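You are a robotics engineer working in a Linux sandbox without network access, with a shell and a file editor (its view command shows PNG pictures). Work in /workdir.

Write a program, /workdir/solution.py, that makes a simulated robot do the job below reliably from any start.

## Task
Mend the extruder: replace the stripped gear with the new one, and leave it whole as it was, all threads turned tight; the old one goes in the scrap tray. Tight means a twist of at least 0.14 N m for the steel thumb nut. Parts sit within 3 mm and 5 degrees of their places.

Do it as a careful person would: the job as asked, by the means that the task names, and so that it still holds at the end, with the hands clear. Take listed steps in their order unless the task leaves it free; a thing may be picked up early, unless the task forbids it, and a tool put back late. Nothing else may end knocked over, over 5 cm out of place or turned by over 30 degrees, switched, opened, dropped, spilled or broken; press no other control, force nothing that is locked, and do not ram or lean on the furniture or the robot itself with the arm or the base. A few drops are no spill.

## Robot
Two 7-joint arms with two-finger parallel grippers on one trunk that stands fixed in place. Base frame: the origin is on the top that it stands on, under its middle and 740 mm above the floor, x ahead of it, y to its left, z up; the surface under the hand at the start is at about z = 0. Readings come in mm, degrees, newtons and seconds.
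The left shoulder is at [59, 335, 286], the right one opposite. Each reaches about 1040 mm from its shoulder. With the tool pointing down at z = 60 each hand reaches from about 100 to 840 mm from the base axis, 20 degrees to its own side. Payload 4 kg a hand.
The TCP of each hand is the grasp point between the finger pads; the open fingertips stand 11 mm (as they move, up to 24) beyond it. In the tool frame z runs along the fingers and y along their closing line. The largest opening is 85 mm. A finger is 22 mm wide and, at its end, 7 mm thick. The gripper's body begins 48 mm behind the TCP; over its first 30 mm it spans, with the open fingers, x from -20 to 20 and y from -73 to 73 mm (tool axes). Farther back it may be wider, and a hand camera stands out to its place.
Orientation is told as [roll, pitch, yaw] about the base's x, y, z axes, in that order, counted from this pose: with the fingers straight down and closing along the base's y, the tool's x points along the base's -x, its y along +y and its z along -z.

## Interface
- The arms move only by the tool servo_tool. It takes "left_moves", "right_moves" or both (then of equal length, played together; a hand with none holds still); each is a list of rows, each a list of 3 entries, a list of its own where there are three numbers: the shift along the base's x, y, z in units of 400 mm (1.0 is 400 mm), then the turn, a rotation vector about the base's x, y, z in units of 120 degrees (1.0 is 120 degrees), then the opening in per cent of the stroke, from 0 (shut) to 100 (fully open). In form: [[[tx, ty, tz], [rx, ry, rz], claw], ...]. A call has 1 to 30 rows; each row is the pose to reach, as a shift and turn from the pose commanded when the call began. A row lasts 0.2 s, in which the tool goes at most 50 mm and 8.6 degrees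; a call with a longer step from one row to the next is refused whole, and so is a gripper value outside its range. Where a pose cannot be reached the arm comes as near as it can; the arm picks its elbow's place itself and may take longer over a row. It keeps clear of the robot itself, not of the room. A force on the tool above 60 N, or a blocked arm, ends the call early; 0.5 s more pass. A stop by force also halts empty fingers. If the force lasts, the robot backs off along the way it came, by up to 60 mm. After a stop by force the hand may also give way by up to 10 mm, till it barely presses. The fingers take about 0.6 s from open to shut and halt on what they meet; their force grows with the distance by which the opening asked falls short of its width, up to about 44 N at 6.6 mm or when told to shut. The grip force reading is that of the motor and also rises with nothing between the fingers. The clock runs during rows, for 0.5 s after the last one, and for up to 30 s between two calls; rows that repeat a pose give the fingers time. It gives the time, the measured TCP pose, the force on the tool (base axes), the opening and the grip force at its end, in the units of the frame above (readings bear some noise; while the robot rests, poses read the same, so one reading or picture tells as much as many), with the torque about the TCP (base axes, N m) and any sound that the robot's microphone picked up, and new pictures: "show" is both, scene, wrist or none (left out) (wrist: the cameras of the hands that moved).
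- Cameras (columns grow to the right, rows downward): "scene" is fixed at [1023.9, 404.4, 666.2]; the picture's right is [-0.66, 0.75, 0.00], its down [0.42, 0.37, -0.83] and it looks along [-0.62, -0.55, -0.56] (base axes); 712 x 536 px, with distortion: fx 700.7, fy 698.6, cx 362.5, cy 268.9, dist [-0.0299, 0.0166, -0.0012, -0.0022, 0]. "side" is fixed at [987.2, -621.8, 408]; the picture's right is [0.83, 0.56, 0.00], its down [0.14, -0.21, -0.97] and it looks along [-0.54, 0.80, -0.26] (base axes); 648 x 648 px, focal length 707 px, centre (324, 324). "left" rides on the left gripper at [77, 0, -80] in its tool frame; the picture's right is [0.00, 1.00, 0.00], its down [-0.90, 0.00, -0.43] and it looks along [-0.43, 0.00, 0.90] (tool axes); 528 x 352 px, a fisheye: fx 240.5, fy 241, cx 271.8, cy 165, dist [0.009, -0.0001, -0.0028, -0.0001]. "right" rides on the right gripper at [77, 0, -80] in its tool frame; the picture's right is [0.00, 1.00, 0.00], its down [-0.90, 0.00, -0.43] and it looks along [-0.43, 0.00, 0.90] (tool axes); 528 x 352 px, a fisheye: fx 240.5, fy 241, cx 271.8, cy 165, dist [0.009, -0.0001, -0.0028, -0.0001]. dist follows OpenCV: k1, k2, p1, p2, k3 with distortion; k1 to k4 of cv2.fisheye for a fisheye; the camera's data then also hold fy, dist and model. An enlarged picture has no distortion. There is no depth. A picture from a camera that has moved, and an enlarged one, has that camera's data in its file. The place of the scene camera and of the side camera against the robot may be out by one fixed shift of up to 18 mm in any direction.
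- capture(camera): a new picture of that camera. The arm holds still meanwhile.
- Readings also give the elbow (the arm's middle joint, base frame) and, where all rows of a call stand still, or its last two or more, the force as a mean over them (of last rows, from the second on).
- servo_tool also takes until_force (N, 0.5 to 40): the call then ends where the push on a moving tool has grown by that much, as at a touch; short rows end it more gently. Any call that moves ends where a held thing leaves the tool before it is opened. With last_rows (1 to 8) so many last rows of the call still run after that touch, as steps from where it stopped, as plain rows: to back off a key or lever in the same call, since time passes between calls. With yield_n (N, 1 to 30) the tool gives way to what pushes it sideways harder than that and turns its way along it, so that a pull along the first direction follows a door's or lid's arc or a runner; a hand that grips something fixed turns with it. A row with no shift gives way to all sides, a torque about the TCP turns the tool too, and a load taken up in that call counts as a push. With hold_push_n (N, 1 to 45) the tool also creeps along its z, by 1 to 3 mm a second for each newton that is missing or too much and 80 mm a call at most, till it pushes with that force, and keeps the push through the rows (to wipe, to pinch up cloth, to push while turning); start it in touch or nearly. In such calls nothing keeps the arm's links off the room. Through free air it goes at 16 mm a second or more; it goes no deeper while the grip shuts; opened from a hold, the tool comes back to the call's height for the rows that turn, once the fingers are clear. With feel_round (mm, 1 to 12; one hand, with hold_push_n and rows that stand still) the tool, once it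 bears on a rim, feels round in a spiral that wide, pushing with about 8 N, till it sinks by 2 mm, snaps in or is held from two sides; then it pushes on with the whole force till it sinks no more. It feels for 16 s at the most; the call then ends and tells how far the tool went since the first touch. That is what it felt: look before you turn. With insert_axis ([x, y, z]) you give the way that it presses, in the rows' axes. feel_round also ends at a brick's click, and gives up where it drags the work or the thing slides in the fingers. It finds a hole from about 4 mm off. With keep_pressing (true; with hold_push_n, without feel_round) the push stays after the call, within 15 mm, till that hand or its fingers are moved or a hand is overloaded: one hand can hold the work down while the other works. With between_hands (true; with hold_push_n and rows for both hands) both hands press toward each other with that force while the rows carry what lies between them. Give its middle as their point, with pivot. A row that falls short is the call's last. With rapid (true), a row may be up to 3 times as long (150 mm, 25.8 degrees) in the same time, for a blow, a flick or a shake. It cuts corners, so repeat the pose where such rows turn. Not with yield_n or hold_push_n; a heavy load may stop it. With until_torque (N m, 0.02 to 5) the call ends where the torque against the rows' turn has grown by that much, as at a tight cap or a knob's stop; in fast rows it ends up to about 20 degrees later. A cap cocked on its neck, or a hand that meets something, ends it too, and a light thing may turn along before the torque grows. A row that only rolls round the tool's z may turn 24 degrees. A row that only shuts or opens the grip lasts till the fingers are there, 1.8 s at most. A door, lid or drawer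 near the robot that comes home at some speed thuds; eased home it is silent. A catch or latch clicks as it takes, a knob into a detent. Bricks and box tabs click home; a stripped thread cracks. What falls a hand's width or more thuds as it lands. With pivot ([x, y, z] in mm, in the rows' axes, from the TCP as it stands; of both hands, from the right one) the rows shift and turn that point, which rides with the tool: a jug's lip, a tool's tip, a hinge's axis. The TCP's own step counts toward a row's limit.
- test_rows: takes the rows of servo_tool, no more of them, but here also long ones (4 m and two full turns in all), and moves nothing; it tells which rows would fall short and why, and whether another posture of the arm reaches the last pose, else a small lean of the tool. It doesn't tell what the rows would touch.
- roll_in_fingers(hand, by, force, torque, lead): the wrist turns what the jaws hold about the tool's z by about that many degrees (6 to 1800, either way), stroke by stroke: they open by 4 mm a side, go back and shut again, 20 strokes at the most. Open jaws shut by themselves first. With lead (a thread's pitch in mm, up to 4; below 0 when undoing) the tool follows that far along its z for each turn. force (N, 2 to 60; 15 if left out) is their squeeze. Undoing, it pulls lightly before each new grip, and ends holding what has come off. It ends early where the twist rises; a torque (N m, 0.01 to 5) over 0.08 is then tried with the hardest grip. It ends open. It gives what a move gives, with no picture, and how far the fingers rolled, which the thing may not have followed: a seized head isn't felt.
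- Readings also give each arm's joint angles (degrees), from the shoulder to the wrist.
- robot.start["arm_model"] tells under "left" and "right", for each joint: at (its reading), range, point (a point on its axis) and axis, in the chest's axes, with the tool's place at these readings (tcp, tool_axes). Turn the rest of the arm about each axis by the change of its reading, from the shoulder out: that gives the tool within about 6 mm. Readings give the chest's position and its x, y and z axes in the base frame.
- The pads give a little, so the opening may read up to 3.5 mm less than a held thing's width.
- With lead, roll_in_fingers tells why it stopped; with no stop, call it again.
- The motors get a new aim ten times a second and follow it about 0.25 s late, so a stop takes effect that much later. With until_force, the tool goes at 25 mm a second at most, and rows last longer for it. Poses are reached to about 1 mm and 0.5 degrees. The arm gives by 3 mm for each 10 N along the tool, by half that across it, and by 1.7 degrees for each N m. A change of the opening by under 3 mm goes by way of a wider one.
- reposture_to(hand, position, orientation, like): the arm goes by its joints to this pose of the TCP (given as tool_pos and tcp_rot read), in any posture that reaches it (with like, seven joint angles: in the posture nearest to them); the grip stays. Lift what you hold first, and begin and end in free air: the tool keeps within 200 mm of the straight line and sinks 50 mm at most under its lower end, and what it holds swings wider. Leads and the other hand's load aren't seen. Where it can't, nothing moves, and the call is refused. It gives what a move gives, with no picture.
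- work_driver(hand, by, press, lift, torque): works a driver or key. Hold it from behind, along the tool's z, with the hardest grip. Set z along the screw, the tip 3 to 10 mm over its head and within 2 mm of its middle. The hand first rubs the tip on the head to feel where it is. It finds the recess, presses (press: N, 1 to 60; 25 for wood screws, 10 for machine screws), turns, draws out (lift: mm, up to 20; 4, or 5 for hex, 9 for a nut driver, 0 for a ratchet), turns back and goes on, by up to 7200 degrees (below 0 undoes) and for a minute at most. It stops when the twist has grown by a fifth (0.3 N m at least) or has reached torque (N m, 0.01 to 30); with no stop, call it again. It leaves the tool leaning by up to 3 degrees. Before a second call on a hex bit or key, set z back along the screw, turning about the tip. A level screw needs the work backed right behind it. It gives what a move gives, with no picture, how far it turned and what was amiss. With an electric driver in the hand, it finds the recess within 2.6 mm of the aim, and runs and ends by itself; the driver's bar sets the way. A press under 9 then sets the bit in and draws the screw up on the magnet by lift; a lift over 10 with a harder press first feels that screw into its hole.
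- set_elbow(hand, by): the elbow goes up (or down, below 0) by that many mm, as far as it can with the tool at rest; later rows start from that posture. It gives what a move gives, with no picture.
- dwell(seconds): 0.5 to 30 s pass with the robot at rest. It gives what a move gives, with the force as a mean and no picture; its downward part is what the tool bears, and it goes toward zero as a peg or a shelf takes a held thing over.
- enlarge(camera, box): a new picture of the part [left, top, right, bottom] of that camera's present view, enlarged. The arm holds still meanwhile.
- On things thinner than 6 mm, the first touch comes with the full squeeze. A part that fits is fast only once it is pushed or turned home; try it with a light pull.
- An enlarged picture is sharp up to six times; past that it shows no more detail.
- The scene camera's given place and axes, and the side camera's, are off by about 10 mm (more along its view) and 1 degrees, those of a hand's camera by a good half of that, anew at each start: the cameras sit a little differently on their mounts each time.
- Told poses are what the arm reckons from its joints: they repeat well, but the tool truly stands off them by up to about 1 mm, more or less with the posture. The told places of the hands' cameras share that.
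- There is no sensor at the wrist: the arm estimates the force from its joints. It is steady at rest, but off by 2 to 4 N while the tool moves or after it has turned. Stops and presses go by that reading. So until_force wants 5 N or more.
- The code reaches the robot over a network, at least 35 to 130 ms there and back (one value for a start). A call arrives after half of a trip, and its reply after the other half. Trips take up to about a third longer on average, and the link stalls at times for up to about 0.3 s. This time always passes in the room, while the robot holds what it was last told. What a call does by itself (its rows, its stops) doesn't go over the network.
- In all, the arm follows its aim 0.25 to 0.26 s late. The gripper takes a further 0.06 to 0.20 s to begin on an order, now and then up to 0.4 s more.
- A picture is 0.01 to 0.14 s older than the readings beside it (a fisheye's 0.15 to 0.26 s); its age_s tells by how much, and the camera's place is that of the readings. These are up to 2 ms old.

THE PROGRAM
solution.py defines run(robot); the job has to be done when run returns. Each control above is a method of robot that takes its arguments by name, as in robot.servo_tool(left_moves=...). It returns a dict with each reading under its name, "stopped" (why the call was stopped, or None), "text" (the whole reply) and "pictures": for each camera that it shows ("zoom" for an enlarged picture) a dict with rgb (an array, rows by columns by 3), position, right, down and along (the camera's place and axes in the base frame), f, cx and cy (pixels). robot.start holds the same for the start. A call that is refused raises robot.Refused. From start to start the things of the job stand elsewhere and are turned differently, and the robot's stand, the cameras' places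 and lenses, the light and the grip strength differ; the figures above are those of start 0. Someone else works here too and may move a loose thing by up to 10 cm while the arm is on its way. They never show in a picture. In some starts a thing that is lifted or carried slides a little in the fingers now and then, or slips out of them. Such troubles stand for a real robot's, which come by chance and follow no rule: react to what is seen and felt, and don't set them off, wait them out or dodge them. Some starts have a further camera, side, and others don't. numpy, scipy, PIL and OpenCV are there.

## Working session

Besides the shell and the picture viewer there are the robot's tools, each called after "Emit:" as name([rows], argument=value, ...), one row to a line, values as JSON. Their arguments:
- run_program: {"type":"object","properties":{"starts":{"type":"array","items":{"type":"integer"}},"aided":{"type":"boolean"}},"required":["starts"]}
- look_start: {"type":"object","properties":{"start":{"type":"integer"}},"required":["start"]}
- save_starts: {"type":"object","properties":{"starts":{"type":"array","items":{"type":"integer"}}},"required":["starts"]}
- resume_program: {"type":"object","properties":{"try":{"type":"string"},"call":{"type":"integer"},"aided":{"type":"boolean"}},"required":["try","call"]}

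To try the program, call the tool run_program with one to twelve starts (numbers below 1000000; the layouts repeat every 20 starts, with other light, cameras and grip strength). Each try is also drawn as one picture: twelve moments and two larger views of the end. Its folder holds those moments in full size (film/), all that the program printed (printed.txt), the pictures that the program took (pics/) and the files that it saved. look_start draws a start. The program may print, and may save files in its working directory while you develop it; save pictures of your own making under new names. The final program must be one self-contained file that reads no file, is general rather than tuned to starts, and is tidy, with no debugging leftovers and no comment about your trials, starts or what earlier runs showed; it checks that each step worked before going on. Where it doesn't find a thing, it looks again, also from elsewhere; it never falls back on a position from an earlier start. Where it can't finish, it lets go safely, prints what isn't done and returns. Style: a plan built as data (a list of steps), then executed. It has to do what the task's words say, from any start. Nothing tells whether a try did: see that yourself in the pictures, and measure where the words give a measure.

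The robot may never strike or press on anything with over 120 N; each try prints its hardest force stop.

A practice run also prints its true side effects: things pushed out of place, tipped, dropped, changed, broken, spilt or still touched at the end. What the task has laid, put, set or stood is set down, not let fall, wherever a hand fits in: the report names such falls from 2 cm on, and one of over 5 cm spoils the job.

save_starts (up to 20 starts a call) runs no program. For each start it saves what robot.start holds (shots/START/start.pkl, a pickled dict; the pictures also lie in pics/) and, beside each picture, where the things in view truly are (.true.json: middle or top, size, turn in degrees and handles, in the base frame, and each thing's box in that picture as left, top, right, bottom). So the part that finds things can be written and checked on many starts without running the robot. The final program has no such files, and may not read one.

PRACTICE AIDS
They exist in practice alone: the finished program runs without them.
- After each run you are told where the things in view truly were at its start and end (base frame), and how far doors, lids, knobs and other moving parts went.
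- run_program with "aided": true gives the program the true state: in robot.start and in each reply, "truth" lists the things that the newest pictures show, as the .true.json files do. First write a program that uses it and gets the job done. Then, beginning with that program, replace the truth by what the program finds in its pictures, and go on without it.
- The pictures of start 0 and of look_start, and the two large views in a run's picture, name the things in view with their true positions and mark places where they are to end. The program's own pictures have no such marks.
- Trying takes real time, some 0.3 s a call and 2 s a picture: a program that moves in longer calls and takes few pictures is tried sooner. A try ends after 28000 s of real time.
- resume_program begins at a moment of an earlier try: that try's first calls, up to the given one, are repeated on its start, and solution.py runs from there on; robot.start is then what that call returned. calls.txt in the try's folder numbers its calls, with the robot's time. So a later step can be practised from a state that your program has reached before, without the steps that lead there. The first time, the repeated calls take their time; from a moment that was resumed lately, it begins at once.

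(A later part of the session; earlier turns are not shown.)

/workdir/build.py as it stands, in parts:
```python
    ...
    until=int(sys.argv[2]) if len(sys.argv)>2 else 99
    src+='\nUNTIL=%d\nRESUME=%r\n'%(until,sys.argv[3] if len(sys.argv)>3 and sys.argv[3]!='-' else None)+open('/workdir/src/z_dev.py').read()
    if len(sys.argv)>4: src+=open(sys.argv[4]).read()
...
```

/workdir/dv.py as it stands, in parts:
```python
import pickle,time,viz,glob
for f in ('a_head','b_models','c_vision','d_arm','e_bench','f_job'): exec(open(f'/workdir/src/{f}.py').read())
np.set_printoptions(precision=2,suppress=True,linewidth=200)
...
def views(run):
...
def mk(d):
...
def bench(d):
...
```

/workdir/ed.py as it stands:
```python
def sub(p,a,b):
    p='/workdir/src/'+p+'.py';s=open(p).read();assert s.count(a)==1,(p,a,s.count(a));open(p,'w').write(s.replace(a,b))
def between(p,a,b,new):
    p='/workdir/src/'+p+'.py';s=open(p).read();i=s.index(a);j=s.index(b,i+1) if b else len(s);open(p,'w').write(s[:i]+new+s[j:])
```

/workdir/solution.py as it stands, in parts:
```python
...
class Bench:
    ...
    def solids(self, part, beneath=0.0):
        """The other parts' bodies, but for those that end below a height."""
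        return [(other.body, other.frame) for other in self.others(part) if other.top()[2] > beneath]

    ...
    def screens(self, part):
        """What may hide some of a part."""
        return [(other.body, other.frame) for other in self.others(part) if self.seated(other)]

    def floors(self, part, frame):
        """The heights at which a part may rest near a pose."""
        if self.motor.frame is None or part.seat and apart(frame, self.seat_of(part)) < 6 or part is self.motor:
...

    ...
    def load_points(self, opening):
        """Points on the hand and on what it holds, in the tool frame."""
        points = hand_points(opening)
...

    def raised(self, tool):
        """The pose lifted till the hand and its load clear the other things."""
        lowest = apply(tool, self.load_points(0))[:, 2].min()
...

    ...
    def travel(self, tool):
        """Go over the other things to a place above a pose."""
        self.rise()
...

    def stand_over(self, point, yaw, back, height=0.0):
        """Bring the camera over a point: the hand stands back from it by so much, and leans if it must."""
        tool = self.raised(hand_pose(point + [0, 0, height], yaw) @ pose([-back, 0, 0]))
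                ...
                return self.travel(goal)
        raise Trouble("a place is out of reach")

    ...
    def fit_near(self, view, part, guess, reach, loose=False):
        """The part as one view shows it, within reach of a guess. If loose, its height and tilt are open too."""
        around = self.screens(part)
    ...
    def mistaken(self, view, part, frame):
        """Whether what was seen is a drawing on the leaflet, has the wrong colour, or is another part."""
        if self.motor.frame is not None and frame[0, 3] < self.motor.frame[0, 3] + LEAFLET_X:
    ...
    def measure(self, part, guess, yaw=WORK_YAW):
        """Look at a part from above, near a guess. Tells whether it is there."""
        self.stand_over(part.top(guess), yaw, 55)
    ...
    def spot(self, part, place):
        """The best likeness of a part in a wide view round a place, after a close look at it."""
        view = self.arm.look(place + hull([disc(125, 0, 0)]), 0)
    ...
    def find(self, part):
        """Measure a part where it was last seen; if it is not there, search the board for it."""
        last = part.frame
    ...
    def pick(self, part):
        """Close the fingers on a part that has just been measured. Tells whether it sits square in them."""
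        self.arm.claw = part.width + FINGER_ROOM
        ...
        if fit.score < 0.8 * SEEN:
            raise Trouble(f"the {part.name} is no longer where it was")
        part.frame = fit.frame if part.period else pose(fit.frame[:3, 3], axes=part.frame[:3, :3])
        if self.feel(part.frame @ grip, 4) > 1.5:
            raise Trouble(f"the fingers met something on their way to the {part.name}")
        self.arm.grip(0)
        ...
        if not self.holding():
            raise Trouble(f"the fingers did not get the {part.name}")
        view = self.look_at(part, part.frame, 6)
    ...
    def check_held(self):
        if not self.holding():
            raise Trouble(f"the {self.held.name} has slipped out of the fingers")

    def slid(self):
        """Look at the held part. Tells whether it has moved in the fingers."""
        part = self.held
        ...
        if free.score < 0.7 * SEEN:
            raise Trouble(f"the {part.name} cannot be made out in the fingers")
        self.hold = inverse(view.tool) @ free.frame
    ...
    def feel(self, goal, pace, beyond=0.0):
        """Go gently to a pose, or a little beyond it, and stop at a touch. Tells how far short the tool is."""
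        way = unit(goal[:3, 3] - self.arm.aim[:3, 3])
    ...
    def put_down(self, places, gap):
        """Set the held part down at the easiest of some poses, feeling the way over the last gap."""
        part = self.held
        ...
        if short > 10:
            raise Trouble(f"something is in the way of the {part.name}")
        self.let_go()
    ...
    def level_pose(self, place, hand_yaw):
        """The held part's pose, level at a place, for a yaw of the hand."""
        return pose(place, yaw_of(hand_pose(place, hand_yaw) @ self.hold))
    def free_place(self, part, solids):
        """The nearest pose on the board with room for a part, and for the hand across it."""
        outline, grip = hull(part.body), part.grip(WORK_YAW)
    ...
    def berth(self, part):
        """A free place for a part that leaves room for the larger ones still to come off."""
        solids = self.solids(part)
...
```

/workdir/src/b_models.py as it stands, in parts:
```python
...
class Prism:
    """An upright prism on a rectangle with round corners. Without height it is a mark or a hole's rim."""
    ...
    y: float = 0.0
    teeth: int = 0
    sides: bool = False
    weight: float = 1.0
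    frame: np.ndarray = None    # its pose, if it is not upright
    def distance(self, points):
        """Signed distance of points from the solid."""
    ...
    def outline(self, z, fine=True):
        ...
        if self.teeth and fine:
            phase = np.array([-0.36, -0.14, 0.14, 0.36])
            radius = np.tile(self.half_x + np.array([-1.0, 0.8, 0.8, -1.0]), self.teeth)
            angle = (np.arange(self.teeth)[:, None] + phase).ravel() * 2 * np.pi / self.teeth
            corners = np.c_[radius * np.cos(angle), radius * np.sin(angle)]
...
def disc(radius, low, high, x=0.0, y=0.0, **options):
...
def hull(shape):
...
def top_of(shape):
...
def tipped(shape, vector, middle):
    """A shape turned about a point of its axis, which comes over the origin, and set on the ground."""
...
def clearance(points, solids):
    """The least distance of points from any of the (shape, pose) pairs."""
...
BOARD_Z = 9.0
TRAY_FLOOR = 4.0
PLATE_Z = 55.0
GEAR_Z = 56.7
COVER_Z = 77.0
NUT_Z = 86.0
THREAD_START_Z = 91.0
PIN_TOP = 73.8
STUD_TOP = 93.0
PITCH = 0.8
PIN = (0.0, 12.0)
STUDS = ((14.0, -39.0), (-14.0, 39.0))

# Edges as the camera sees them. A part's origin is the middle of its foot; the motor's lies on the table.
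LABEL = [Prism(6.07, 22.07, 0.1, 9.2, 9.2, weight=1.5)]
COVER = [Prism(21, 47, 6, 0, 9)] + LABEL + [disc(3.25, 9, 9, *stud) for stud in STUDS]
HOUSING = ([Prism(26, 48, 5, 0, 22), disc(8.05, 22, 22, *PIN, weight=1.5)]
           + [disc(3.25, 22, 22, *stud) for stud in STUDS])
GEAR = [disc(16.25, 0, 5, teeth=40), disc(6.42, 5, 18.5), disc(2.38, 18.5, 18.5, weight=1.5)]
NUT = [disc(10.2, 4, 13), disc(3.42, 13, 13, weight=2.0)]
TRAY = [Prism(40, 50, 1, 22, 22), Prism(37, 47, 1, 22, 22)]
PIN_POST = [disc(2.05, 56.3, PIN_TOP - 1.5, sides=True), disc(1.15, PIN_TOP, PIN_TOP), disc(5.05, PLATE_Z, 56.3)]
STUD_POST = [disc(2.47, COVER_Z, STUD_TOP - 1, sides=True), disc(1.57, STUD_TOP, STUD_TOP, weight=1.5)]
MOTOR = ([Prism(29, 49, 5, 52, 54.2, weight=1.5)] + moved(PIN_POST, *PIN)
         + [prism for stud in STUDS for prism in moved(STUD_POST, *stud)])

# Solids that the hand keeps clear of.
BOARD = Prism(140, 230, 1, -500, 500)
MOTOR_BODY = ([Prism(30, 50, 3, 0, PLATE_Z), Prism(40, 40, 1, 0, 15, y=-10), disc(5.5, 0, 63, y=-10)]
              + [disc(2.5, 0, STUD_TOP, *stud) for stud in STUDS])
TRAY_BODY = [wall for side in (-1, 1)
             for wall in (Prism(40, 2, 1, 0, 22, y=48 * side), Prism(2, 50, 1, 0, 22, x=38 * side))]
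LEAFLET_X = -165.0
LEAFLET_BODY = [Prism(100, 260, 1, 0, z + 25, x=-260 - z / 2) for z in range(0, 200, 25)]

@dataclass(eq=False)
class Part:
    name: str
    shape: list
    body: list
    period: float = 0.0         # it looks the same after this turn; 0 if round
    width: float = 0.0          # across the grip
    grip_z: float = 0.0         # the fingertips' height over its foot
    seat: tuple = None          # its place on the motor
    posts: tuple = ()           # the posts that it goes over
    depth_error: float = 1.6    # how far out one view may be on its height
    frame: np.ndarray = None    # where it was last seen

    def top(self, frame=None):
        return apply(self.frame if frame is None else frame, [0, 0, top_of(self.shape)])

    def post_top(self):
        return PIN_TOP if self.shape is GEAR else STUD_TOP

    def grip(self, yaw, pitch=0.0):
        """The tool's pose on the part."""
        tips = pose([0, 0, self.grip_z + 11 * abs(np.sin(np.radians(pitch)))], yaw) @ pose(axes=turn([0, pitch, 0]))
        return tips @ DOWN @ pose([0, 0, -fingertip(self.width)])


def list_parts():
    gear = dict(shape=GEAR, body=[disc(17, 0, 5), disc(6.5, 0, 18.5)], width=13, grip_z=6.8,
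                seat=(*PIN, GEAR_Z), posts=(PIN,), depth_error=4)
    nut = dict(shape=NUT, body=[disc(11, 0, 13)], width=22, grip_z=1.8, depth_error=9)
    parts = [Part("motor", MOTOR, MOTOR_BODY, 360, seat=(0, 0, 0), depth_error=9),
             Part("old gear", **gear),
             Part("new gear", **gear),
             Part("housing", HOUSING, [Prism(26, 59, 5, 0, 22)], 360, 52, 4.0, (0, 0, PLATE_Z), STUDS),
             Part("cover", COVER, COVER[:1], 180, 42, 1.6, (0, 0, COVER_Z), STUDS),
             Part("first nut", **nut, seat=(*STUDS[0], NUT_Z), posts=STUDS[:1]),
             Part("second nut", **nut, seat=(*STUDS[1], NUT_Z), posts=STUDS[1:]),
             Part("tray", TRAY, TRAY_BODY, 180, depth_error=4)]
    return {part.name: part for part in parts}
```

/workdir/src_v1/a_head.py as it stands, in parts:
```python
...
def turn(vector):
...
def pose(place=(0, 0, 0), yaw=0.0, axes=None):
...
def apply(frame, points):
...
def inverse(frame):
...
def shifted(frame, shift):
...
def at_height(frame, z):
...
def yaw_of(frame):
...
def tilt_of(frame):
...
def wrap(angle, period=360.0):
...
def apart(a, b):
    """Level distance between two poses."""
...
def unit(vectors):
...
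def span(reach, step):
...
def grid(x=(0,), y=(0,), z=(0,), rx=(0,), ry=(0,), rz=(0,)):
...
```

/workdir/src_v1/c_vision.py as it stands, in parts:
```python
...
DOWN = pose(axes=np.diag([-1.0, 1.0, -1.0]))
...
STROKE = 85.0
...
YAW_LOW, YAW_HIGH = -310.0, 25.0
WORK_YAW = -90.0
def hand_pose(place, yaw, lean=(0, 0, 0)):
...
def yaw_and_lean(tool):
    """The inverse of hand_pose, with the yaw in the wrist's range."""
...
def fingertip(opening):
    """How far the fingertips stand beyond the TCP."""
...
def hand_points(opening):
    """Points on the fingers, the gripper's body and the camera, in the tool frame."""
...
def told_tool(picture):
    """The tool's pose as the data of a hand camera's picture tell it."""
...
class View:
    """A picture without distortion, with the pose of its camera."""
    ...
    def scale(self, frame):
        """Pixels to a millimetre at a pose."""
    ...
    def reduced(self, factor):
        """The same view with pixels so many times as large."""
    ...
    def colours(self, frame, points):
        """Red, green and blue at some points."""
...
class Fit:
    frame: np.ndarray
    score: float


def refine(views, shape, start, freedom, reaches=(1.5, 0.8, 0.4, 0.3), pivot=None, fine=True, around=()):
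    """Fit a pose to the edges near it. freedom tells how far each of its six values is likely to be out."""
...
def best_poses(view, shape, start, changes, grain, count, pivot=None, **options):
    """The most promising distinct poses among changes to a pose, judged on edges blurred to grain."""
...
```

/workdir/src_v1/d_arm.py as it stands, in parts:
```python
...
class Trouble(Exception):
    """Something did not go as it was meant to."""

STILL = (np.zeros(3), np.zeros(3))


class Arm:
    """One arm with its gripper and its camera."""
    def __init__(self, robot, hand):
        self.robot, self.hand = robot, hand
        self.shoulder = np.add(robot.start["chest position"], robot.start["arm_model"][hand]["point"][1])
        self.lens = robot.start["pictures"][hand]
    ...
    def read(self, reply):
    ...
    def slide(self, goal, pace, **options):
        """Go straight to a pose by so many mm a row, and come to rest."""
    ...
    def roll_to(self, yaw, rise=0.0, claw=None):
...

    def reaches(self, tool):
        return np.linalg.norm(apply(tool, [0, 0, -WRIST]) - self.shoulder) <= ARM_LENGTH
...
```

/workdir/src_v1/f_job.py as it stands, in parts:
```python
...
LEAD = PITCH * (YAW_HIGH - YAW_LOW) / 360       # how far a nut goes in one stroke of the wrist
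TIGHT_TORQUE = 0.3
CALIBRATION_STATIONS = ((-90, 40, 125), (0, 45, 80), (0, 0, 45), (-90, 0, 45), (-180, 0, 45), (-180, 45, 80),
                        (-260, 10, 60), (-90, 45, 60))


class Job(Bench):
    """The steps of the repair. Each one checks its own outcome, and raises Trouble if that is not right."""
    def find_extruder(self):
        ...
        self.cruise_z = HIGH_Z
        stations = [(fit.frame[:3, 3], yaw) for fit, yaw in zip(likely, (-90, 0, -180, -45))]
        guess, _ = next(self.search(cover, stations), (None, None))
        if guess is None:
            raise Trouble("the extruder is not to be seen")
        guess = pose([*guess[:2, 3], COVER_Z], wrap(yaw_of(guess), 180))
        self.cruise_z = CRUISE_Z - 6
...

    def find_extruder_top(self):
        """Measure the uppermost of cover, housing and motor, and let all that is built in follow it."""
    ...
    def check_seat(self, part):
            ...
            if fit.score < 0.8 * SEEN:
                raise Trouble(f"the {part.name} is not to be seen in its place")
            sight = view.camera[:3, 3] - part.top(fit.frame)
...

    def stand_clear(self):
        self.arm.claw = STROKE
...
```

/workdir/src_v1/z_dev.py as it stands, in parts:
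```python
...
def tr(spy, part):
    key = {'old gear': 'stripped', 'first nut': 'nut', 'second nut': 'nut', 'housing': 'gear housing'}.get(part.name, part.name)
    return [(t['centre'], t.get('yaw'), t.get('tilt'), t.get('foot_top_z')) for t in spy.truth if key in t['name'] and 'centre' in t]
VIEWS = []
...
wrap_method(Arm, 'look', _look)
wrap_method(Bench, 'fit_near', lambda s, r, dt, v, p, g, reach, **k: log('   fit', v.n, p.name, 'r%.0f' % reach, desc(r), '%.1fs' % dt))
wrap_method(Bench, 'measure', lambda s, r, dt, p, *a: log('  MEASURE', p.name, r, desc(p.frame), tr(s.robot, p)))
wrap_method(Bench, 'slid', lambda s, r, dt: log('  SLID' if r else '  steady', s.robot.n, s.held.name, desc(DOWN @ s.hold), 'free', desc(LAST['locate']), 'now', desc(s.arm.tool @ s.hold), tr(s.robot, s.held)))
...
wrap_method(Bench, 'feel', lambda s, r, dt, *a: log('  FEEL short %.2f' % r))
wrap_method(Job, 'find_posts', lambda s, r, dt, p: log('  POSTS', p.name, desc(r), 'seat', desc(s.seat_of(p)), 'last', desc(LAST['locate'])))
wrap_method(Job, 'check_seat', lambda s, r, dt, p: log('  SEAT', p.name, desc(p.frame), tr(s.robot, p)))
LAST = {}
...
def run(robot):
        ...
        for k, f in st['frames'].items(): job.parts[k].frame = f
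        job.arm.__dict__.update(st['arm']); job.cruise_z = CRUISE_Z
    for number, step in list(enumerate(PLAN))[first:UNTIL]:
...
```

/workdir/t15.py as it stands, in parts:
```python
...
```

View /workdir/pics/a.png

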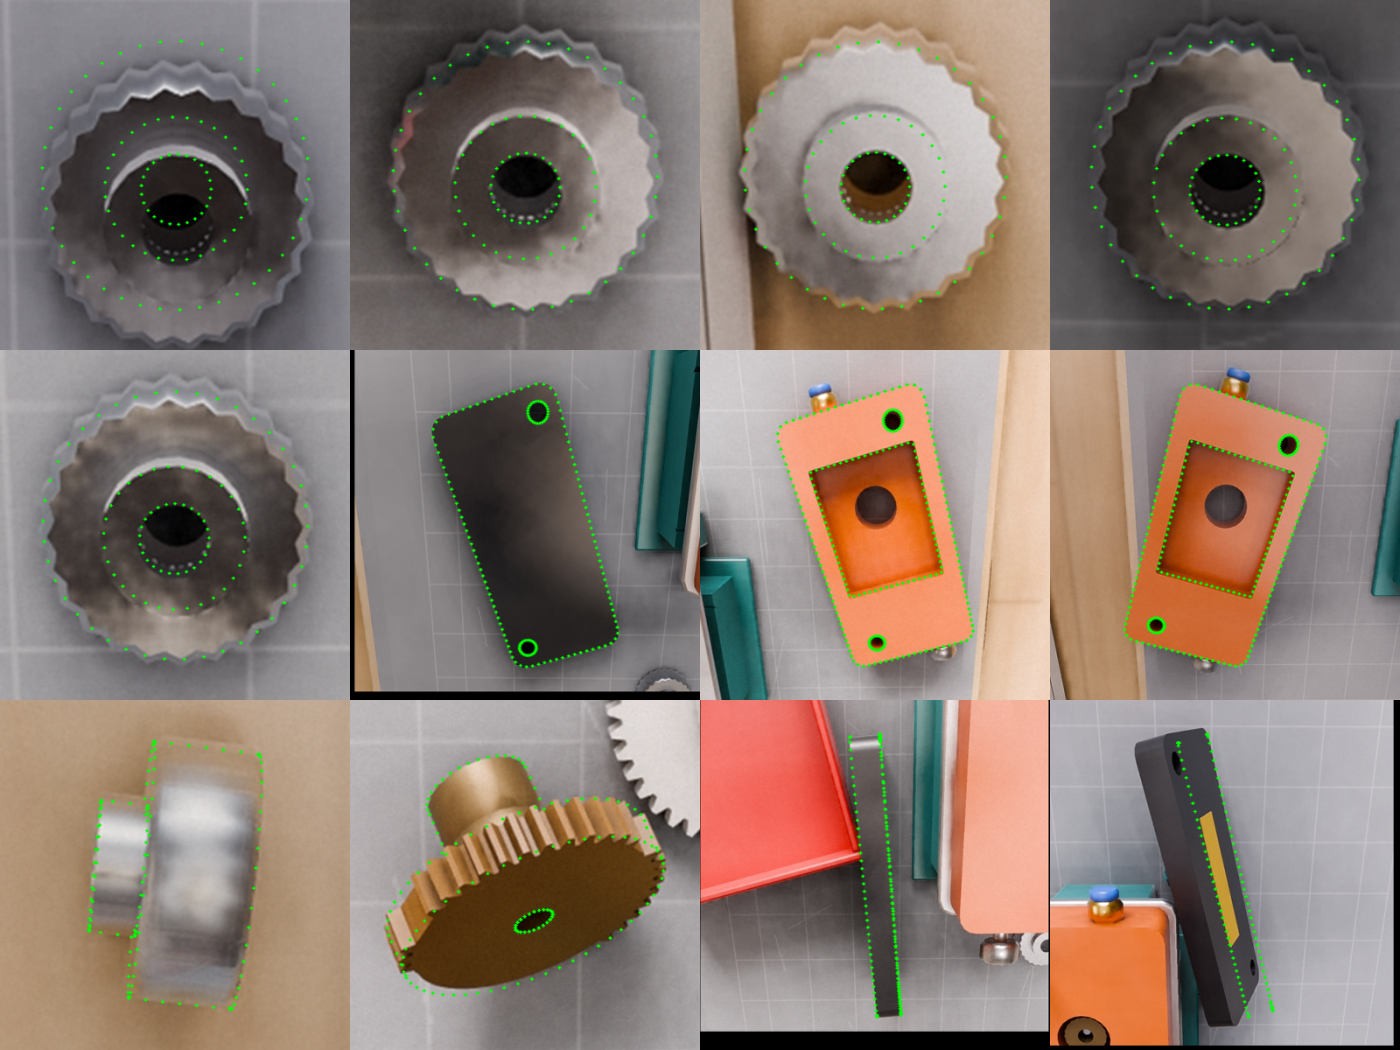

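```bash
cd /workdir && python - <<'E'
from ed import *
sub('b_models','''    teeth: int = 0
''','''    teeth: int = 0
    tooth: tuple = ()           # a tooth's corners: share of the pitch, and height over the outline
''')
sub('b_models','''            phase = np.array([-0.36, -0.14, 0.14, 0.36])
            radius = np.tile(self.half_x + np.array([-1.0, 0.8, 0.8, -1.0]), self.teeth)
''','''            phase, height = np.transpose(self.tooth)
            radius = np.tile(self.half_x + height, self.teeth)
''')
between('b_models','# Edges as the camera','TRAY = [','''# Edges as the camera sees them. A part's origin is the middle of its foot; the motor's lies on the table.
GEAR_TEETH = dict(teeth=40, tooth=((-0.36, -1.0), (-0.14, 0.8), (0.14, 0.8), (0.36, -1.0)))
KNURL = dict(teeth=24, tooth=((0, 0.42), (0.25, 0), (0.5, -0.42), (0.75, 0)))
LABEL = [Prism(6.07, 22.07, 0.1, 9.2, 9.2, weight=1.5)]
COVER = [Prism(21, 47, 6, 0, 9)] + LABEL + [disc(3.25, 9, 9, x, y) for x, y in STUDS]
COVER_UNDERSIDE = COVER[:1] + [disc(3.2, 9, 9, -x, y) for x, y in STUDS]
HOUSING = ([Prism(26, 48, 5, 0, 22), disc(8.05, 22, 22, *PIN, weight=1.5)]
           + [disc(3.25, 22, 22, x, y) for x, y in STUDS])
HOUSING_UNDERSIDE = HOUSING[:1] + [Prism(19.4, 24.4, 1, 22, 22, y=7)] + [disc(3.15, 22, 22, -x, y) for x, y in STUDS]
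GEAR = [disc(16.25, 0, 5, **GEAR_TEETH), disc(6.42, 5, 18.5), disc(2.38, 18.5, 18.5, weight=1.5)]
GEAR_SIDE = [disc(16.3, 0, 5, sides=True, weight=0.6), disc(6.5, 5, 18.5, sides=True), disc(2.33, 0, 0)]
NUT = [disc(10.2, 4, 13), disc(3.42, 13, 13, weight=2.0)]
NUT_UNDERSIDE = [disc(10.5, 0, 9, **KNURL), disc(5.75, 9, 13, weight=1.5), disc(2.82, 13, 13, weight=1.5)]
NUT_SIDE = [disc(10.8, 4, 13, sides=True), disc(5.6, 0, 4, sides=True)]
''')
between('b_models','@dataclass(eq=False)\nclass Part',None,'''@dataclass(eq=False)
class Lie:
    """A way in which a part can rest."""
    shape: list
    body: list
    period: float = 0.0             # it looks the same after this turn; 0 if round
    width: float = 0.0              # across the grip
    grip_z: float = 0.0             # the fingertips' height over its foot
    righting: tuple = (0, 0, 0)     # a turn after which it settles upright

    def grip(self, yaw, pitch=0.0, offset=0.0):
        """The tool's pose on the part."""
        tips = pose([0, offset, self.grip_z + 11 * abs(np.sin(np.radians(pitch)))], yaw)
        return tips @ pose(axes=turn([0, pitch, 0])) @ DOWN @ pose([0, 0, -fingertip(self.width)])

    def grips(self):
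        """Lists of (yaw, pitch, offset) at which the hand may take the part, the best list first."""
        if self.righting[0]:
            return [[(90 * side, self.righting[0] / 2 * side, 0) for side in (-1, 1)]]
        pitches = (0, -8, 8, -16, 16, -24, 24, -32, 32)
        if self.period == 0:
            return [[(yaw, pitch, 0) for pitch in pitches for yaw in range(0, 360, 15)]]
        return [[(yaw, pitch, offset) for pitch in pitches for yaw in (-90, 90) for offset in offsets]
                for offsets in ((0,), (-18, 18), (-34, 34))]


FLIP = (0, 180, 0)


@dataclass(eq=False)
class Part:
    name: str
    lies: list                  # the first one is upright
    seat: tuple = None          # its place on the motor
    posts: tuple = ()           # the posts that it goes over
    post_top: float = STUD_TOP
    depth_error: float = 1.6    # how far out one view may be on its height
    lie: Lie = None             # how and
    frame: np.ndarray = None    # where it was last seen
    fallen: bool = False        # whether it may lie in any way

    def __post_init__(self):
        self.lie = self.upright = self.lies[0]

    def top(self, frame=None):
        return apply(self.frame if frame is None else frame, [0, 0, top_of(self.lie.shape)])

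    def is_a(self, shape):
        return self.upright.shape is shape


def plate_lies(shape, underside, body, period, grip_z):
    width, thickness = 2 * body[0].half_x, body[0].high
    on_edge = [tipped(prisms, [0, 90, 0], thickness / 2) for prisms in (shape, body)]
    return [Lie(shape, body, period, width, grip_z),
            Lie(underside, body, period, width, grip_z, FLIP),
            Lie(*on_edge, 360, thickness, width - 18, (0, -28, 0))]


def list_parts():
    keeled_gear, rolled_nut = tipped(GEAR_SIDE, [126, 0, 0], 2.5), tipped(NUT_SIDE, [90, 0, 0], 8.5)
    gear = [Lie(GEAR, [disc(17, 0, 5), disc(6.5, 0, 18.5)], 0, 13, 6.8),
            Lie(keeled_gear, keeled_gear, 360, 33, 2, (-72, 0, 0))]
    nut = [Lie(NUT, [disc(11, 0, 13)], 0, 22, 1.8),
           Lie(NUT_UNDERSIDE, [disc(11, 0, 13)], 0, 11.5, 9.2, FLIP),
           Lie(rolled_nut, rolled_nut, 360, 22, 1, (-72, 0, 0))]
    housing = plate_lies(HOUSING, HOUSING_UNDERSIDE, [Prism(26, 59, 5, 0, 22)], 360, 4.0)
    cover = plate_lies(COVER, COVER_UNDERSIDE, COVER[:1], 180, 1.6)
    parts = [Part("motor", [Lie(MOTOR, MOTOR_BODY, 360)], (0, 0, 0), depth_error=9),
             Part("old gear", gear, (*PIN, GEAR_Z), (PIN,), PIN_TOP, depth_error=4),
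             Part("new gear", gear, (*PIN, GEAR_Z), (PIN,), PIN_TOP, depth_error=4),
             Part("housing", housing, (0, 0, PLATE_Z), STUDS),
             Part("cover", cover, (0, 0, COVER_Z), STUDS),
             Part("first nut", nut, (*STUDS[0], NUT_Z), STUDS[:1], depth_error=9),
             Part("second nut", nut, (*STUDS[1], NUT_Z), STUDS[1:], depth_error=9),
             Part("tray", [Lie(TRAY, TRAY_BODY, 180)], depth_error=4)]
    return {part.name: part for part in parts}


''')
sub('c_vision','''    score: float
''','''    score: float
    lie: Lie = None
''')
sub('d_arm','''        self.shoulder =''','''        self.side = 1 if hand == "left" else -1
        self.shoulder =''')
sub('d_arm','''    def reaches(self''','''    def stow(self):
        """Go up and out of the other arm's way."""
        if self.aim[2, 3] < HIGH_Z - 5:
            self.move(at_height(self.aim, HIGH_Z))
        self.move(hand_pose([330, 430 * self.side, 380], WORK_YAW))

    def reaches(self''')
sub('d_arm','''STILL = (np.zeros(3), np.zeros(3))
''','''STILL = (np.zeros(3), np.zeros(3))
HIGH_Z = 285.0      # the hand clears everything on the table at this height,
CRUISE_Z = 112.0    # and everything on the board at this one
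''')
E
cat > src/e_bench.py <<'E'
# ---------------------------------------------------------------- finding parts

SEEN = 0.4          # the least score of a part that is really there
SURE = 0.58         # a score that mere likenesses do not reach
LEVEL = np.array([1, 1, 0, 0, 0, 1])


class Lookout:
    """What is known of the parts, and the ways to move over them and to find them."""

    def __init__(self, robot):
        self.robot = robot
        self.main, self.helper = Arm(robot, "right"), Arm(robot, "left")
        self.arm = self.main
        self.parts = list_parts()
        self.motor, self.tray = self.parts["motor"], self.parts["tray"]
        self.cruise_z = HIGH_Z
        self.held = None
        self.hold = None        # the held part's pose in the tool frame
        self.felt = []          # solids that were met where nothing had been seen

    # ---- where things are

    def seat_of(self, part):
        return self.motor.frame @ pose(part.seat)

    def on_posts(self, part, frame):
        """Whether a pose is anywhere along a part's posts."""
        if part.seat is None or frame is None or self.motor.frame is None:
            return False
        return apart(frame, self.seat_of(part)) < 3 and part.seat[2] - 9 < frame[2, 3] < part.post_top + 3

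    def seated(self, part):
        return (part is not self.held and part.lie is part.upright and self.on_posts(part, part.frame)
                and part.frame[2, 3] < part.seat[2] + 2.4 and tilt_of(part.frame) < 3)

    def deck(self):
        """The uppermost of cover, housing and motor that is built in, and the height of its face."""
        for name, height in (("cover", NUT_Z), ("housing", COVER_Z)):
            if self.seated(self.parts[name]) and not self.parts[name].fallen:
                return self.parts[name], height
        return self.motor, PLATE_Z

    def in_tray(self, frame):
        if self.tray.frame is None:
            return False
        x, y, z = (inverse(self.tray.frame) @ frame)[:3, 3]
        return abs(x) < 28 and abs(y) < 38 and z < TRAY_FLOOR + 5

    def others(self, part):
        return [other for other in self.parts.values() if other not in (part, self.held) and other.frame is not None]

    def solids(self, part, beneath=0.0):
        """The other parts' bodies, but for those that end below a height."""
        return [(other.lie.body, other.frame) for other in self.others(part) if other.top()[2] > beneath]

    def leaflet(self):
        return [(LEAFLET_BODY, pose(self.motor.frame[:3, 3]))]

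    def screens(self, part):
        """What may hide some of a part."""
        return [(other.lie.body, other.frame) for other in self.others(part) if self.seated(other)]

    def floors(self, part, frame):
        """The heights at which a part may rest near a pose."""
        if self.motor.frame is None or part is self.motor:
            return [part.seat[2]]
        if self.on_posts(part, frame):
            return [np.clip(part.frame[2, 3], NUT_Z, THREAD_START_Z) if part.is_a(NUT) else part.seat[2]]
        if part is not self.tray and self.in_tray(at_height(frame, 0)):
            return [self.tray.frame[2, 3] + TRAY_FLOOR]
        on_board = BOARD.distance((inverse(self.motor.frame) @ frame)[:3, 3])
        return [self.deck()[1]] + [BOARD_Z] * int(on_board < 12) + [0.0] * int(on_board > -3)

    # ---- moving about

    def load_points(self, opening):
        """Points on the hand and on what it holds, in the tool frame."""
        points = hand_points(opening)
        return np.vstack([points, apply(self.hold, hull(self.held.lie.body))]) if self.held else points

    def raised(self, tool):
        """The pose lifted till the hand and its load clear the other things."""
        lowest = apply(tool, self.load_points(0))[:, 2].min()
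        return shifted(tool, [0, 0, max(0.0, self.cruise_z - lowest)])

    def rise(self):
        goal = self.raised(self.arm.aim)
        if goal[2, 3] > self.arm.aim[2, 3] + 2:
            self.arm.move(goal, 25)

    def travel(self, tool):
        """Go over the other things to a place above a pose."""
        self.rise()
        self.arm.move(self.raised(tool))

    def stand_over(self, point, yaw, back, height=0.0):
        """Bring the camera over a point: the hand stands back from it by so much, and leans if it must."""
        tool = self.raised(hand_pose(point + [0, 0, height], yaw) @ pose([-back, 0, 0]))
        for angle in range(0, 50, 3):
            goal = self.raised(self.arm.leaned(tool, angle, point))
            if self.arm.reaches(goal):
                return self.travel(goal)
        raise Trouble("a place is out of reach")

    # ---- looking

    def look_at(self, part, frame, margin=12.0):
        return self.arm.look(apply(frame, hull(part.lie.shape)), margin)

    def fit_near(self, view, part, guess, reach, loose=False, lie=None):
        """The part as one view shows it, within reach of a guess. If loose, its height and tilt are open too."""
        lie = lie or part.lie
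        around, teeth = self.screens(part), lie.shape[0].teeth

        def fit_among(start, changes, grain, freedom):
            if not teeth:
                return locate(view, lie.shape, start, changes, grain, freedom, around=around)
            toothless = view.reduced(0.9 * view.scale(start))
            rough = locate(toothless, lie.shape, start, changes, grain, freedom, fine=False, around=around)
            phases = grid(span(0.8, 0.4), span(0.8, 0.4), rz=span(160 / teeth, 40 / teeth))
            return locate(view, lie.shape, rough.frame, phases, 0.6, freedom, rough.frame, 2, around=around)

        grain = float(np.clip(reach / 8, 0.7, 2.0))
        shifts, turns = span(reach, grain), span(max(3, reach / 2), 1.5) if lie.period else [0]
        fit = fit_among(guess, grid(shifts, shifts, rz=turns), grain, [3, 3, 5 * loose, 0, 0, 3])
        if loose and fit.score < 0.8 and not part.is_a(NUT) and not lie.righting[0]:
            shifts, tilts = span(5, 1) if teeth else span(3, 1.5), span(32, 4)
            changes = grid(shifts, shifts, rx=tilts, ry=tilts)
            leaning = fit_among(fit.frame, changes, 1.0, [3, 3, 5, 4, 4, 3])
            fit = leaning if leaning.score > fit.score + 0.12 else fit
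        return replace(fit, lie=lie)

    def likenesses(self, view, part, lie, place, reach, count):
        """The poses within reach of a place, at any yaw, in which a view looks most like a part."""
        size = lie.shape[0].half_y
        grain = float(np.clip(size / 9, 1.5, 5))
        turns = np.arange(0, lie.period, 8 if size > 20 else 15) if lie.period else [0]
        changes = grid(span(reach, grain), span(reach, grain), rz=turns)
        view = view.reduced(0.4 * grain * view.scale(pose(place)))
        fits = best_poses(view, lie.shape, pose(place), changes, grain, count, fine=False, everywhere=True)
        return [fit.frame for fit in fits]

    def mistaken(self, view, part, fit):
        """Whether what was seen is a drawing on the leaflet, has the wrong colour, or is another part."""
        if self.motor.frame is None:
            return False
        if fit.frame[0, 3] < self.motor.frame[0, 3] + LEAFLET_X:
            return True
        if any(other.lies is part.lies and apart(other.frame, fit.frame) < 12 for other in self.others(part)):
            return True
        face = fit.lie.shape[0].outline(fit.lie.shape[0].high, False)[0]
        red, green, blue = view.colours(fit.frame, 0.85 * face + 0.15 * face.mean(0))
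        if part is self.tray:
            return np.mean(red > 1.25 * green + 5) < 0.8
        if part.is_a(HOUSING):
            return np.mean(red > blue + 15) < 0.6
        if part.is_a(COVER):
            return np.mean(np.abs(red - blue) < 0.3 * (red + blue)) < 0.6
        if part.is_a(GEAR) and not self.on_posts(part, fit.frame):
            return (np.median(blue) < 0.62 * np.median(red)) != (part.name == "old gear")
        return False

    def recognise(self, view, part, guess):
        """The part as a close view shows it near a guess; if it has fallen, in whichever way it lies."""
        fits = [self.fit_near(view, part, guess.frame, 10, True, guess.lie)]
        for lie in part.lies if part.fallen else ():
            for frame in self.likenesses(view, part, lie, guess.frame[:3, 3], 15, 2):
                fits.append(self.fit_near(view, part, frame, 6, True, lie))
        return best_fit([fit for fit in fits if not self.mistaken(view, part, fit)] + [replace(guess, score=0.0)])

    def measure(self, part, guess, yaw=WORK_YAW):
        """Look at a part from above, near a guess. Tells whether it is there."""
        self.stand_over(part.top(guess.frame), yaw, 55)
        view = self.look_at(part, guess.frame, 20 if part.fallen else 12)
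        fit = self.recognise(view, part, guess)
        if fit.score < SEEN:
            return False
        drop = min((fit.frame[2, 3] - floor for floor in self.floors(part, fit.frame)), key=abs)
        part.lie, part.frame = fit.lie, fit.frame
        if abs(drop) < part.depth_error and tilt_of(fit.frame) < 3:
            toward = unit(view.camera[:3, 3] - part.top())
            top = part.top() - toward * drop / toward[2]
            level = pose(top - [0, 0, top_of(fit.lie.shape)], yaw_of(fit.frame))
            part.frame = refine([view], fit.lie.shape, level, 3 * LEVEL, (0.6, 0.4), around=self.screens(part)).frame
        return True

    def spot(self, part, place):
        """The best likeness of a part in a wide view round a place, after a close look at it."""
        view = self.arm.look(place + hull([disc(125, 0, 0)]), 0)
        fits = [self.fit_near(view, part, frame, max(2.0, lie.shape[0].half_y / 9), lie=lie)
                for lie in (part.lies if part.fallen else part.lies[:1])
                for frame in self.likenesses(view, part, lie, place, 130, 8)]
        fits = [fit for fit in fits if fit.score > 0.5 * SEEN and not self.mistaken(view, part, fit)]
        best = Fit(None, 0.0)
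        for _ in range(3):
            if fits and best.score < SURE:
                guess = best_fit(fits)
                fits = [fit for fit in fits if apart(fit.frame, guess.frame) > 8]
                best = best_fit([best, self.recognise(self.look_at(part, guess.frame, 20), part, guess)])
        return best

    def search(self, part, stations):
        """Likenesses of a part, seen from (place, yaw) stations: sure ones at once, doubtful ones at the end."""
        doubtful = []
        for place, yaw in stations:
            self.stand_over(place, yaw, 35, 200)
            fit = self.spot(part, place)
            if fit.score > SURE:
                yield fit, yaw
            elif fit.score > 0.8 * SEEN:
                doubtful.append((fit, yaw))
        yield from sorted(doubtful, key=lambda pair: -pair[0].score)

    def find(self, part):
        """Measure a part where it was last seen; if it is not there, search the board for it."""
        last = part.frame
        trusted = last is not None and (not part.fallen or self.on_posts(part, last))
        if not (trusted and self.measure(part, Fit(last, 1.0, part.lie))):
            floor = part.seat[2] if self.seated(part) and not part.fallen else BOARD_Z
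            middle = at_height(self.motor.frame, floor)[:3, 3]
            stations = [(middle + [x, y, 0], yaw) for y in (0, 170, -170) for x, yaw in ((100, -180), (-70, 0))]
            if part.fallen:
                stations.insert(0, (at_height(self.motor.frame, self.deck()[1])[:3, 3], WORK_YAW))
            if last is not None:
                stations = [(at_height(last, floor)[:3, 3], yaw) for yaw in (WORK_YAW, WORK_YAW - 160)] + stations
            if not any(self.measure(part, fit, yaw) for fit, yaw in self.search(part, stations)):
                part.fallen = not self.seated(part)
                raise Trouble(f"the {part.name} is not to be seen")
        if last is not None and part.lie.period == 180 and abs(wrap(yaw_of(part.frame) - yaw_of(last))) > 90:
            part.frame = part.frame @ pose(yaw=180)


# ---------------------------------------------------------------- handling parts

FINGER_ROOM = 13.0  # how much wider than a part the fingers open
TOUCH = 6.0         # in newtons
MEETING_Z = 230.0   # where one hand passes a part to the other


class Handler(Lookout):
    """The ways to pick up and put down any of the parts."""

    def easiest(self, tools, opening, solids):
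        """Of several poses for the hand, the number of the easiest one with room for it, or None."""
        points = hand_points(opening)
        costs = np.full(len(tools), np.inf)
        for number, tool in enumerate(tools):
            yaw, lean = yaw_and_lean(tool)
            effort = abs(yaw - WORK_YAW) / 40 + np.linalg.norm(lean) / 2
            if effort - 10 < costs.min() and -280 < yaw < 5 and self.arm.reaches(self.raised(tool)):
                room = clearance(apply(tool, points), solids + self.leaflet())
                costs[number] = effort - min(room, 10) if room > 1 and np.linalg.norm(lean) < 42 else np.inf
        return None if np.isinf(costs.min()) else int(costs.argmin())

    def feel(self, goal, pace, beyond=0.0):
        """Go gently to a pose, or a little beyond it, and stop at a touch. Tells how far short the tool is."""
        way = unit(goal[:3, 3] - self.arm.aim[:3, 3])
        for _ in range(4):
            before = self.arm.tool
            stopped = self.arm.slide(shifted(goal, way * beyond), pace, until_force=TOUCH)
            short = (goal[:3, 3] - self.arm.tool[:3, 3]) @ way
            if not stopped or short < 1 or (self.arm.tool[:3, 3] - before[:3, 3]) @ way < 1:
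                break
        return short

    def drag_clear(self, part):
        """Draw a part away from what hems it in, with the shut fingertips resting on it."""
        solids = self.solids(part, part.frame[2, 3] + 1) + self.leaflet()
        outline = apply(part.frame, hull(part.lie.body))
        way = max((turn([0, 0, angle])[:, 0] for angle in range(0, 360, 15)),
                  key=lambda way: sum(clearance(outline + way * far, solids) for far in (8, 16, 30)))
        tools = [hand_pose(part.top(), yaw, np.cross([0, 0, lean], way)) @ pose([0, 0, -fingertip(0)])
                 for lean in (0, 12, 24) for yaw in range(-270, 1, 15)]
        number = self.easiest(tools, 0, solids)
        if number is not None:
            self.arm.claw = 0.0
            self.travel(tools[number])
            self.arm.move(shifted(tools[number], [0, 0, 14]), 20)
            if abs(self.feel(tools[number], 3, 6)) < 5.5:
                self.arm.slide(shifted(self.arm.aim, way * 30 - [0, 0, 3]), 4, until_force=3 * TOUCH)

    def choose_grip(self, part):
        """The easiest (yaw, pitch, offset) at which there is room to take a part."""
        solids = self.solids(part, part.frame[2, 3] + 1)
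        for grips in part.lie.grips():
            number = self.easiest([part.frame @ part.lie.grip(*grip) for grip in grips], self.arm.claw, solids)
            if number is not None:
                return grips[number]
        if part.frame[2, 3] < BOARD_Z + 12 and not self.in_tray(part.frame):
            self.drag_clear(part)
        raise Trouble(f"there was no room to take the {part.name}")

    def pick(self, part):
        """Close the fingers on a part that has just been measured. Tells whether it sits square in them."""
        lie = part.lie
        self.arm.claw = lie.width + FINGER_ROOM
        yaw, pitch, offset = self.choose_grip(part)
        grip = lie.grip(yaw, pitch, offset)
        hover = part.frame @ grip @ pose([0, 0, lie.grip_z - top_of(lie.shape) - 6])
        self.travel(hover)
        self.arm.move(hover, 20)
        fit = self.fit_near(self.look_at(part, part.frame, 6), part, part.frame, 3)
        if fit.score < 0.7 * SEEN:
            raise Trouble(f"the {part.name} is no longer where it was")
        part.frame = fit.frame if lie.period else pose(fit.frame[:3, 3], axes=part.frame[:3, :3])
        if self.feel(part.frame @ grip, 4) > 1.5:
            raise Trouble(f"the fingers met something on their way to the {part.name}")
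        self.arm.grip(0)
        self.held, self.hold = part, inverse(self.arm.tool) @ part.frame
        if not self.holding():
            self.let_go()
            part.fallen = True
            raise Trouble(f"the fingers did not get the {part.name}")
        view = self.look_at(part, part.frame, 6)
        self.hold = inverse(view.tool) @ self.fit_near(view, part, part.frame, 2).frame
        part.fallen = lie is not part.upright
        return tilt_of(part.frame) < 1 and not (pitch or offset or part.fallen)

    def holding(self):
        return self.held is not None and abs(self.arm.opening - self.held.lie.width) < 4

    def check_held(self):
        if not self.holding():
            raise Trouble(f"the {self.held.name} has slipped out of the fingers")

    def slid(self):
        """Look at the held part. Tells whether it has moved in the fingers."""
        part, shape = self.held, self.held.lie.shape
        self.check_held()
        view = self.look_at(part, self.arm.tool @ self.hold, 8)
        expected = view.tool @ self.hold
        pivot = pose(part.top(expected), axes=view.tool[:3, :3])
        sunk = locate(view, shape, expected, grid(z=span(12, 0.4)), 0.5, [0.02, 0.3, 3, 0, 0, 0.5], pivot)
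        changes = grid(span(9, 0.75), z=span(9, 0.75), ry=span(21, 1.5 if part.lie.period else 3))
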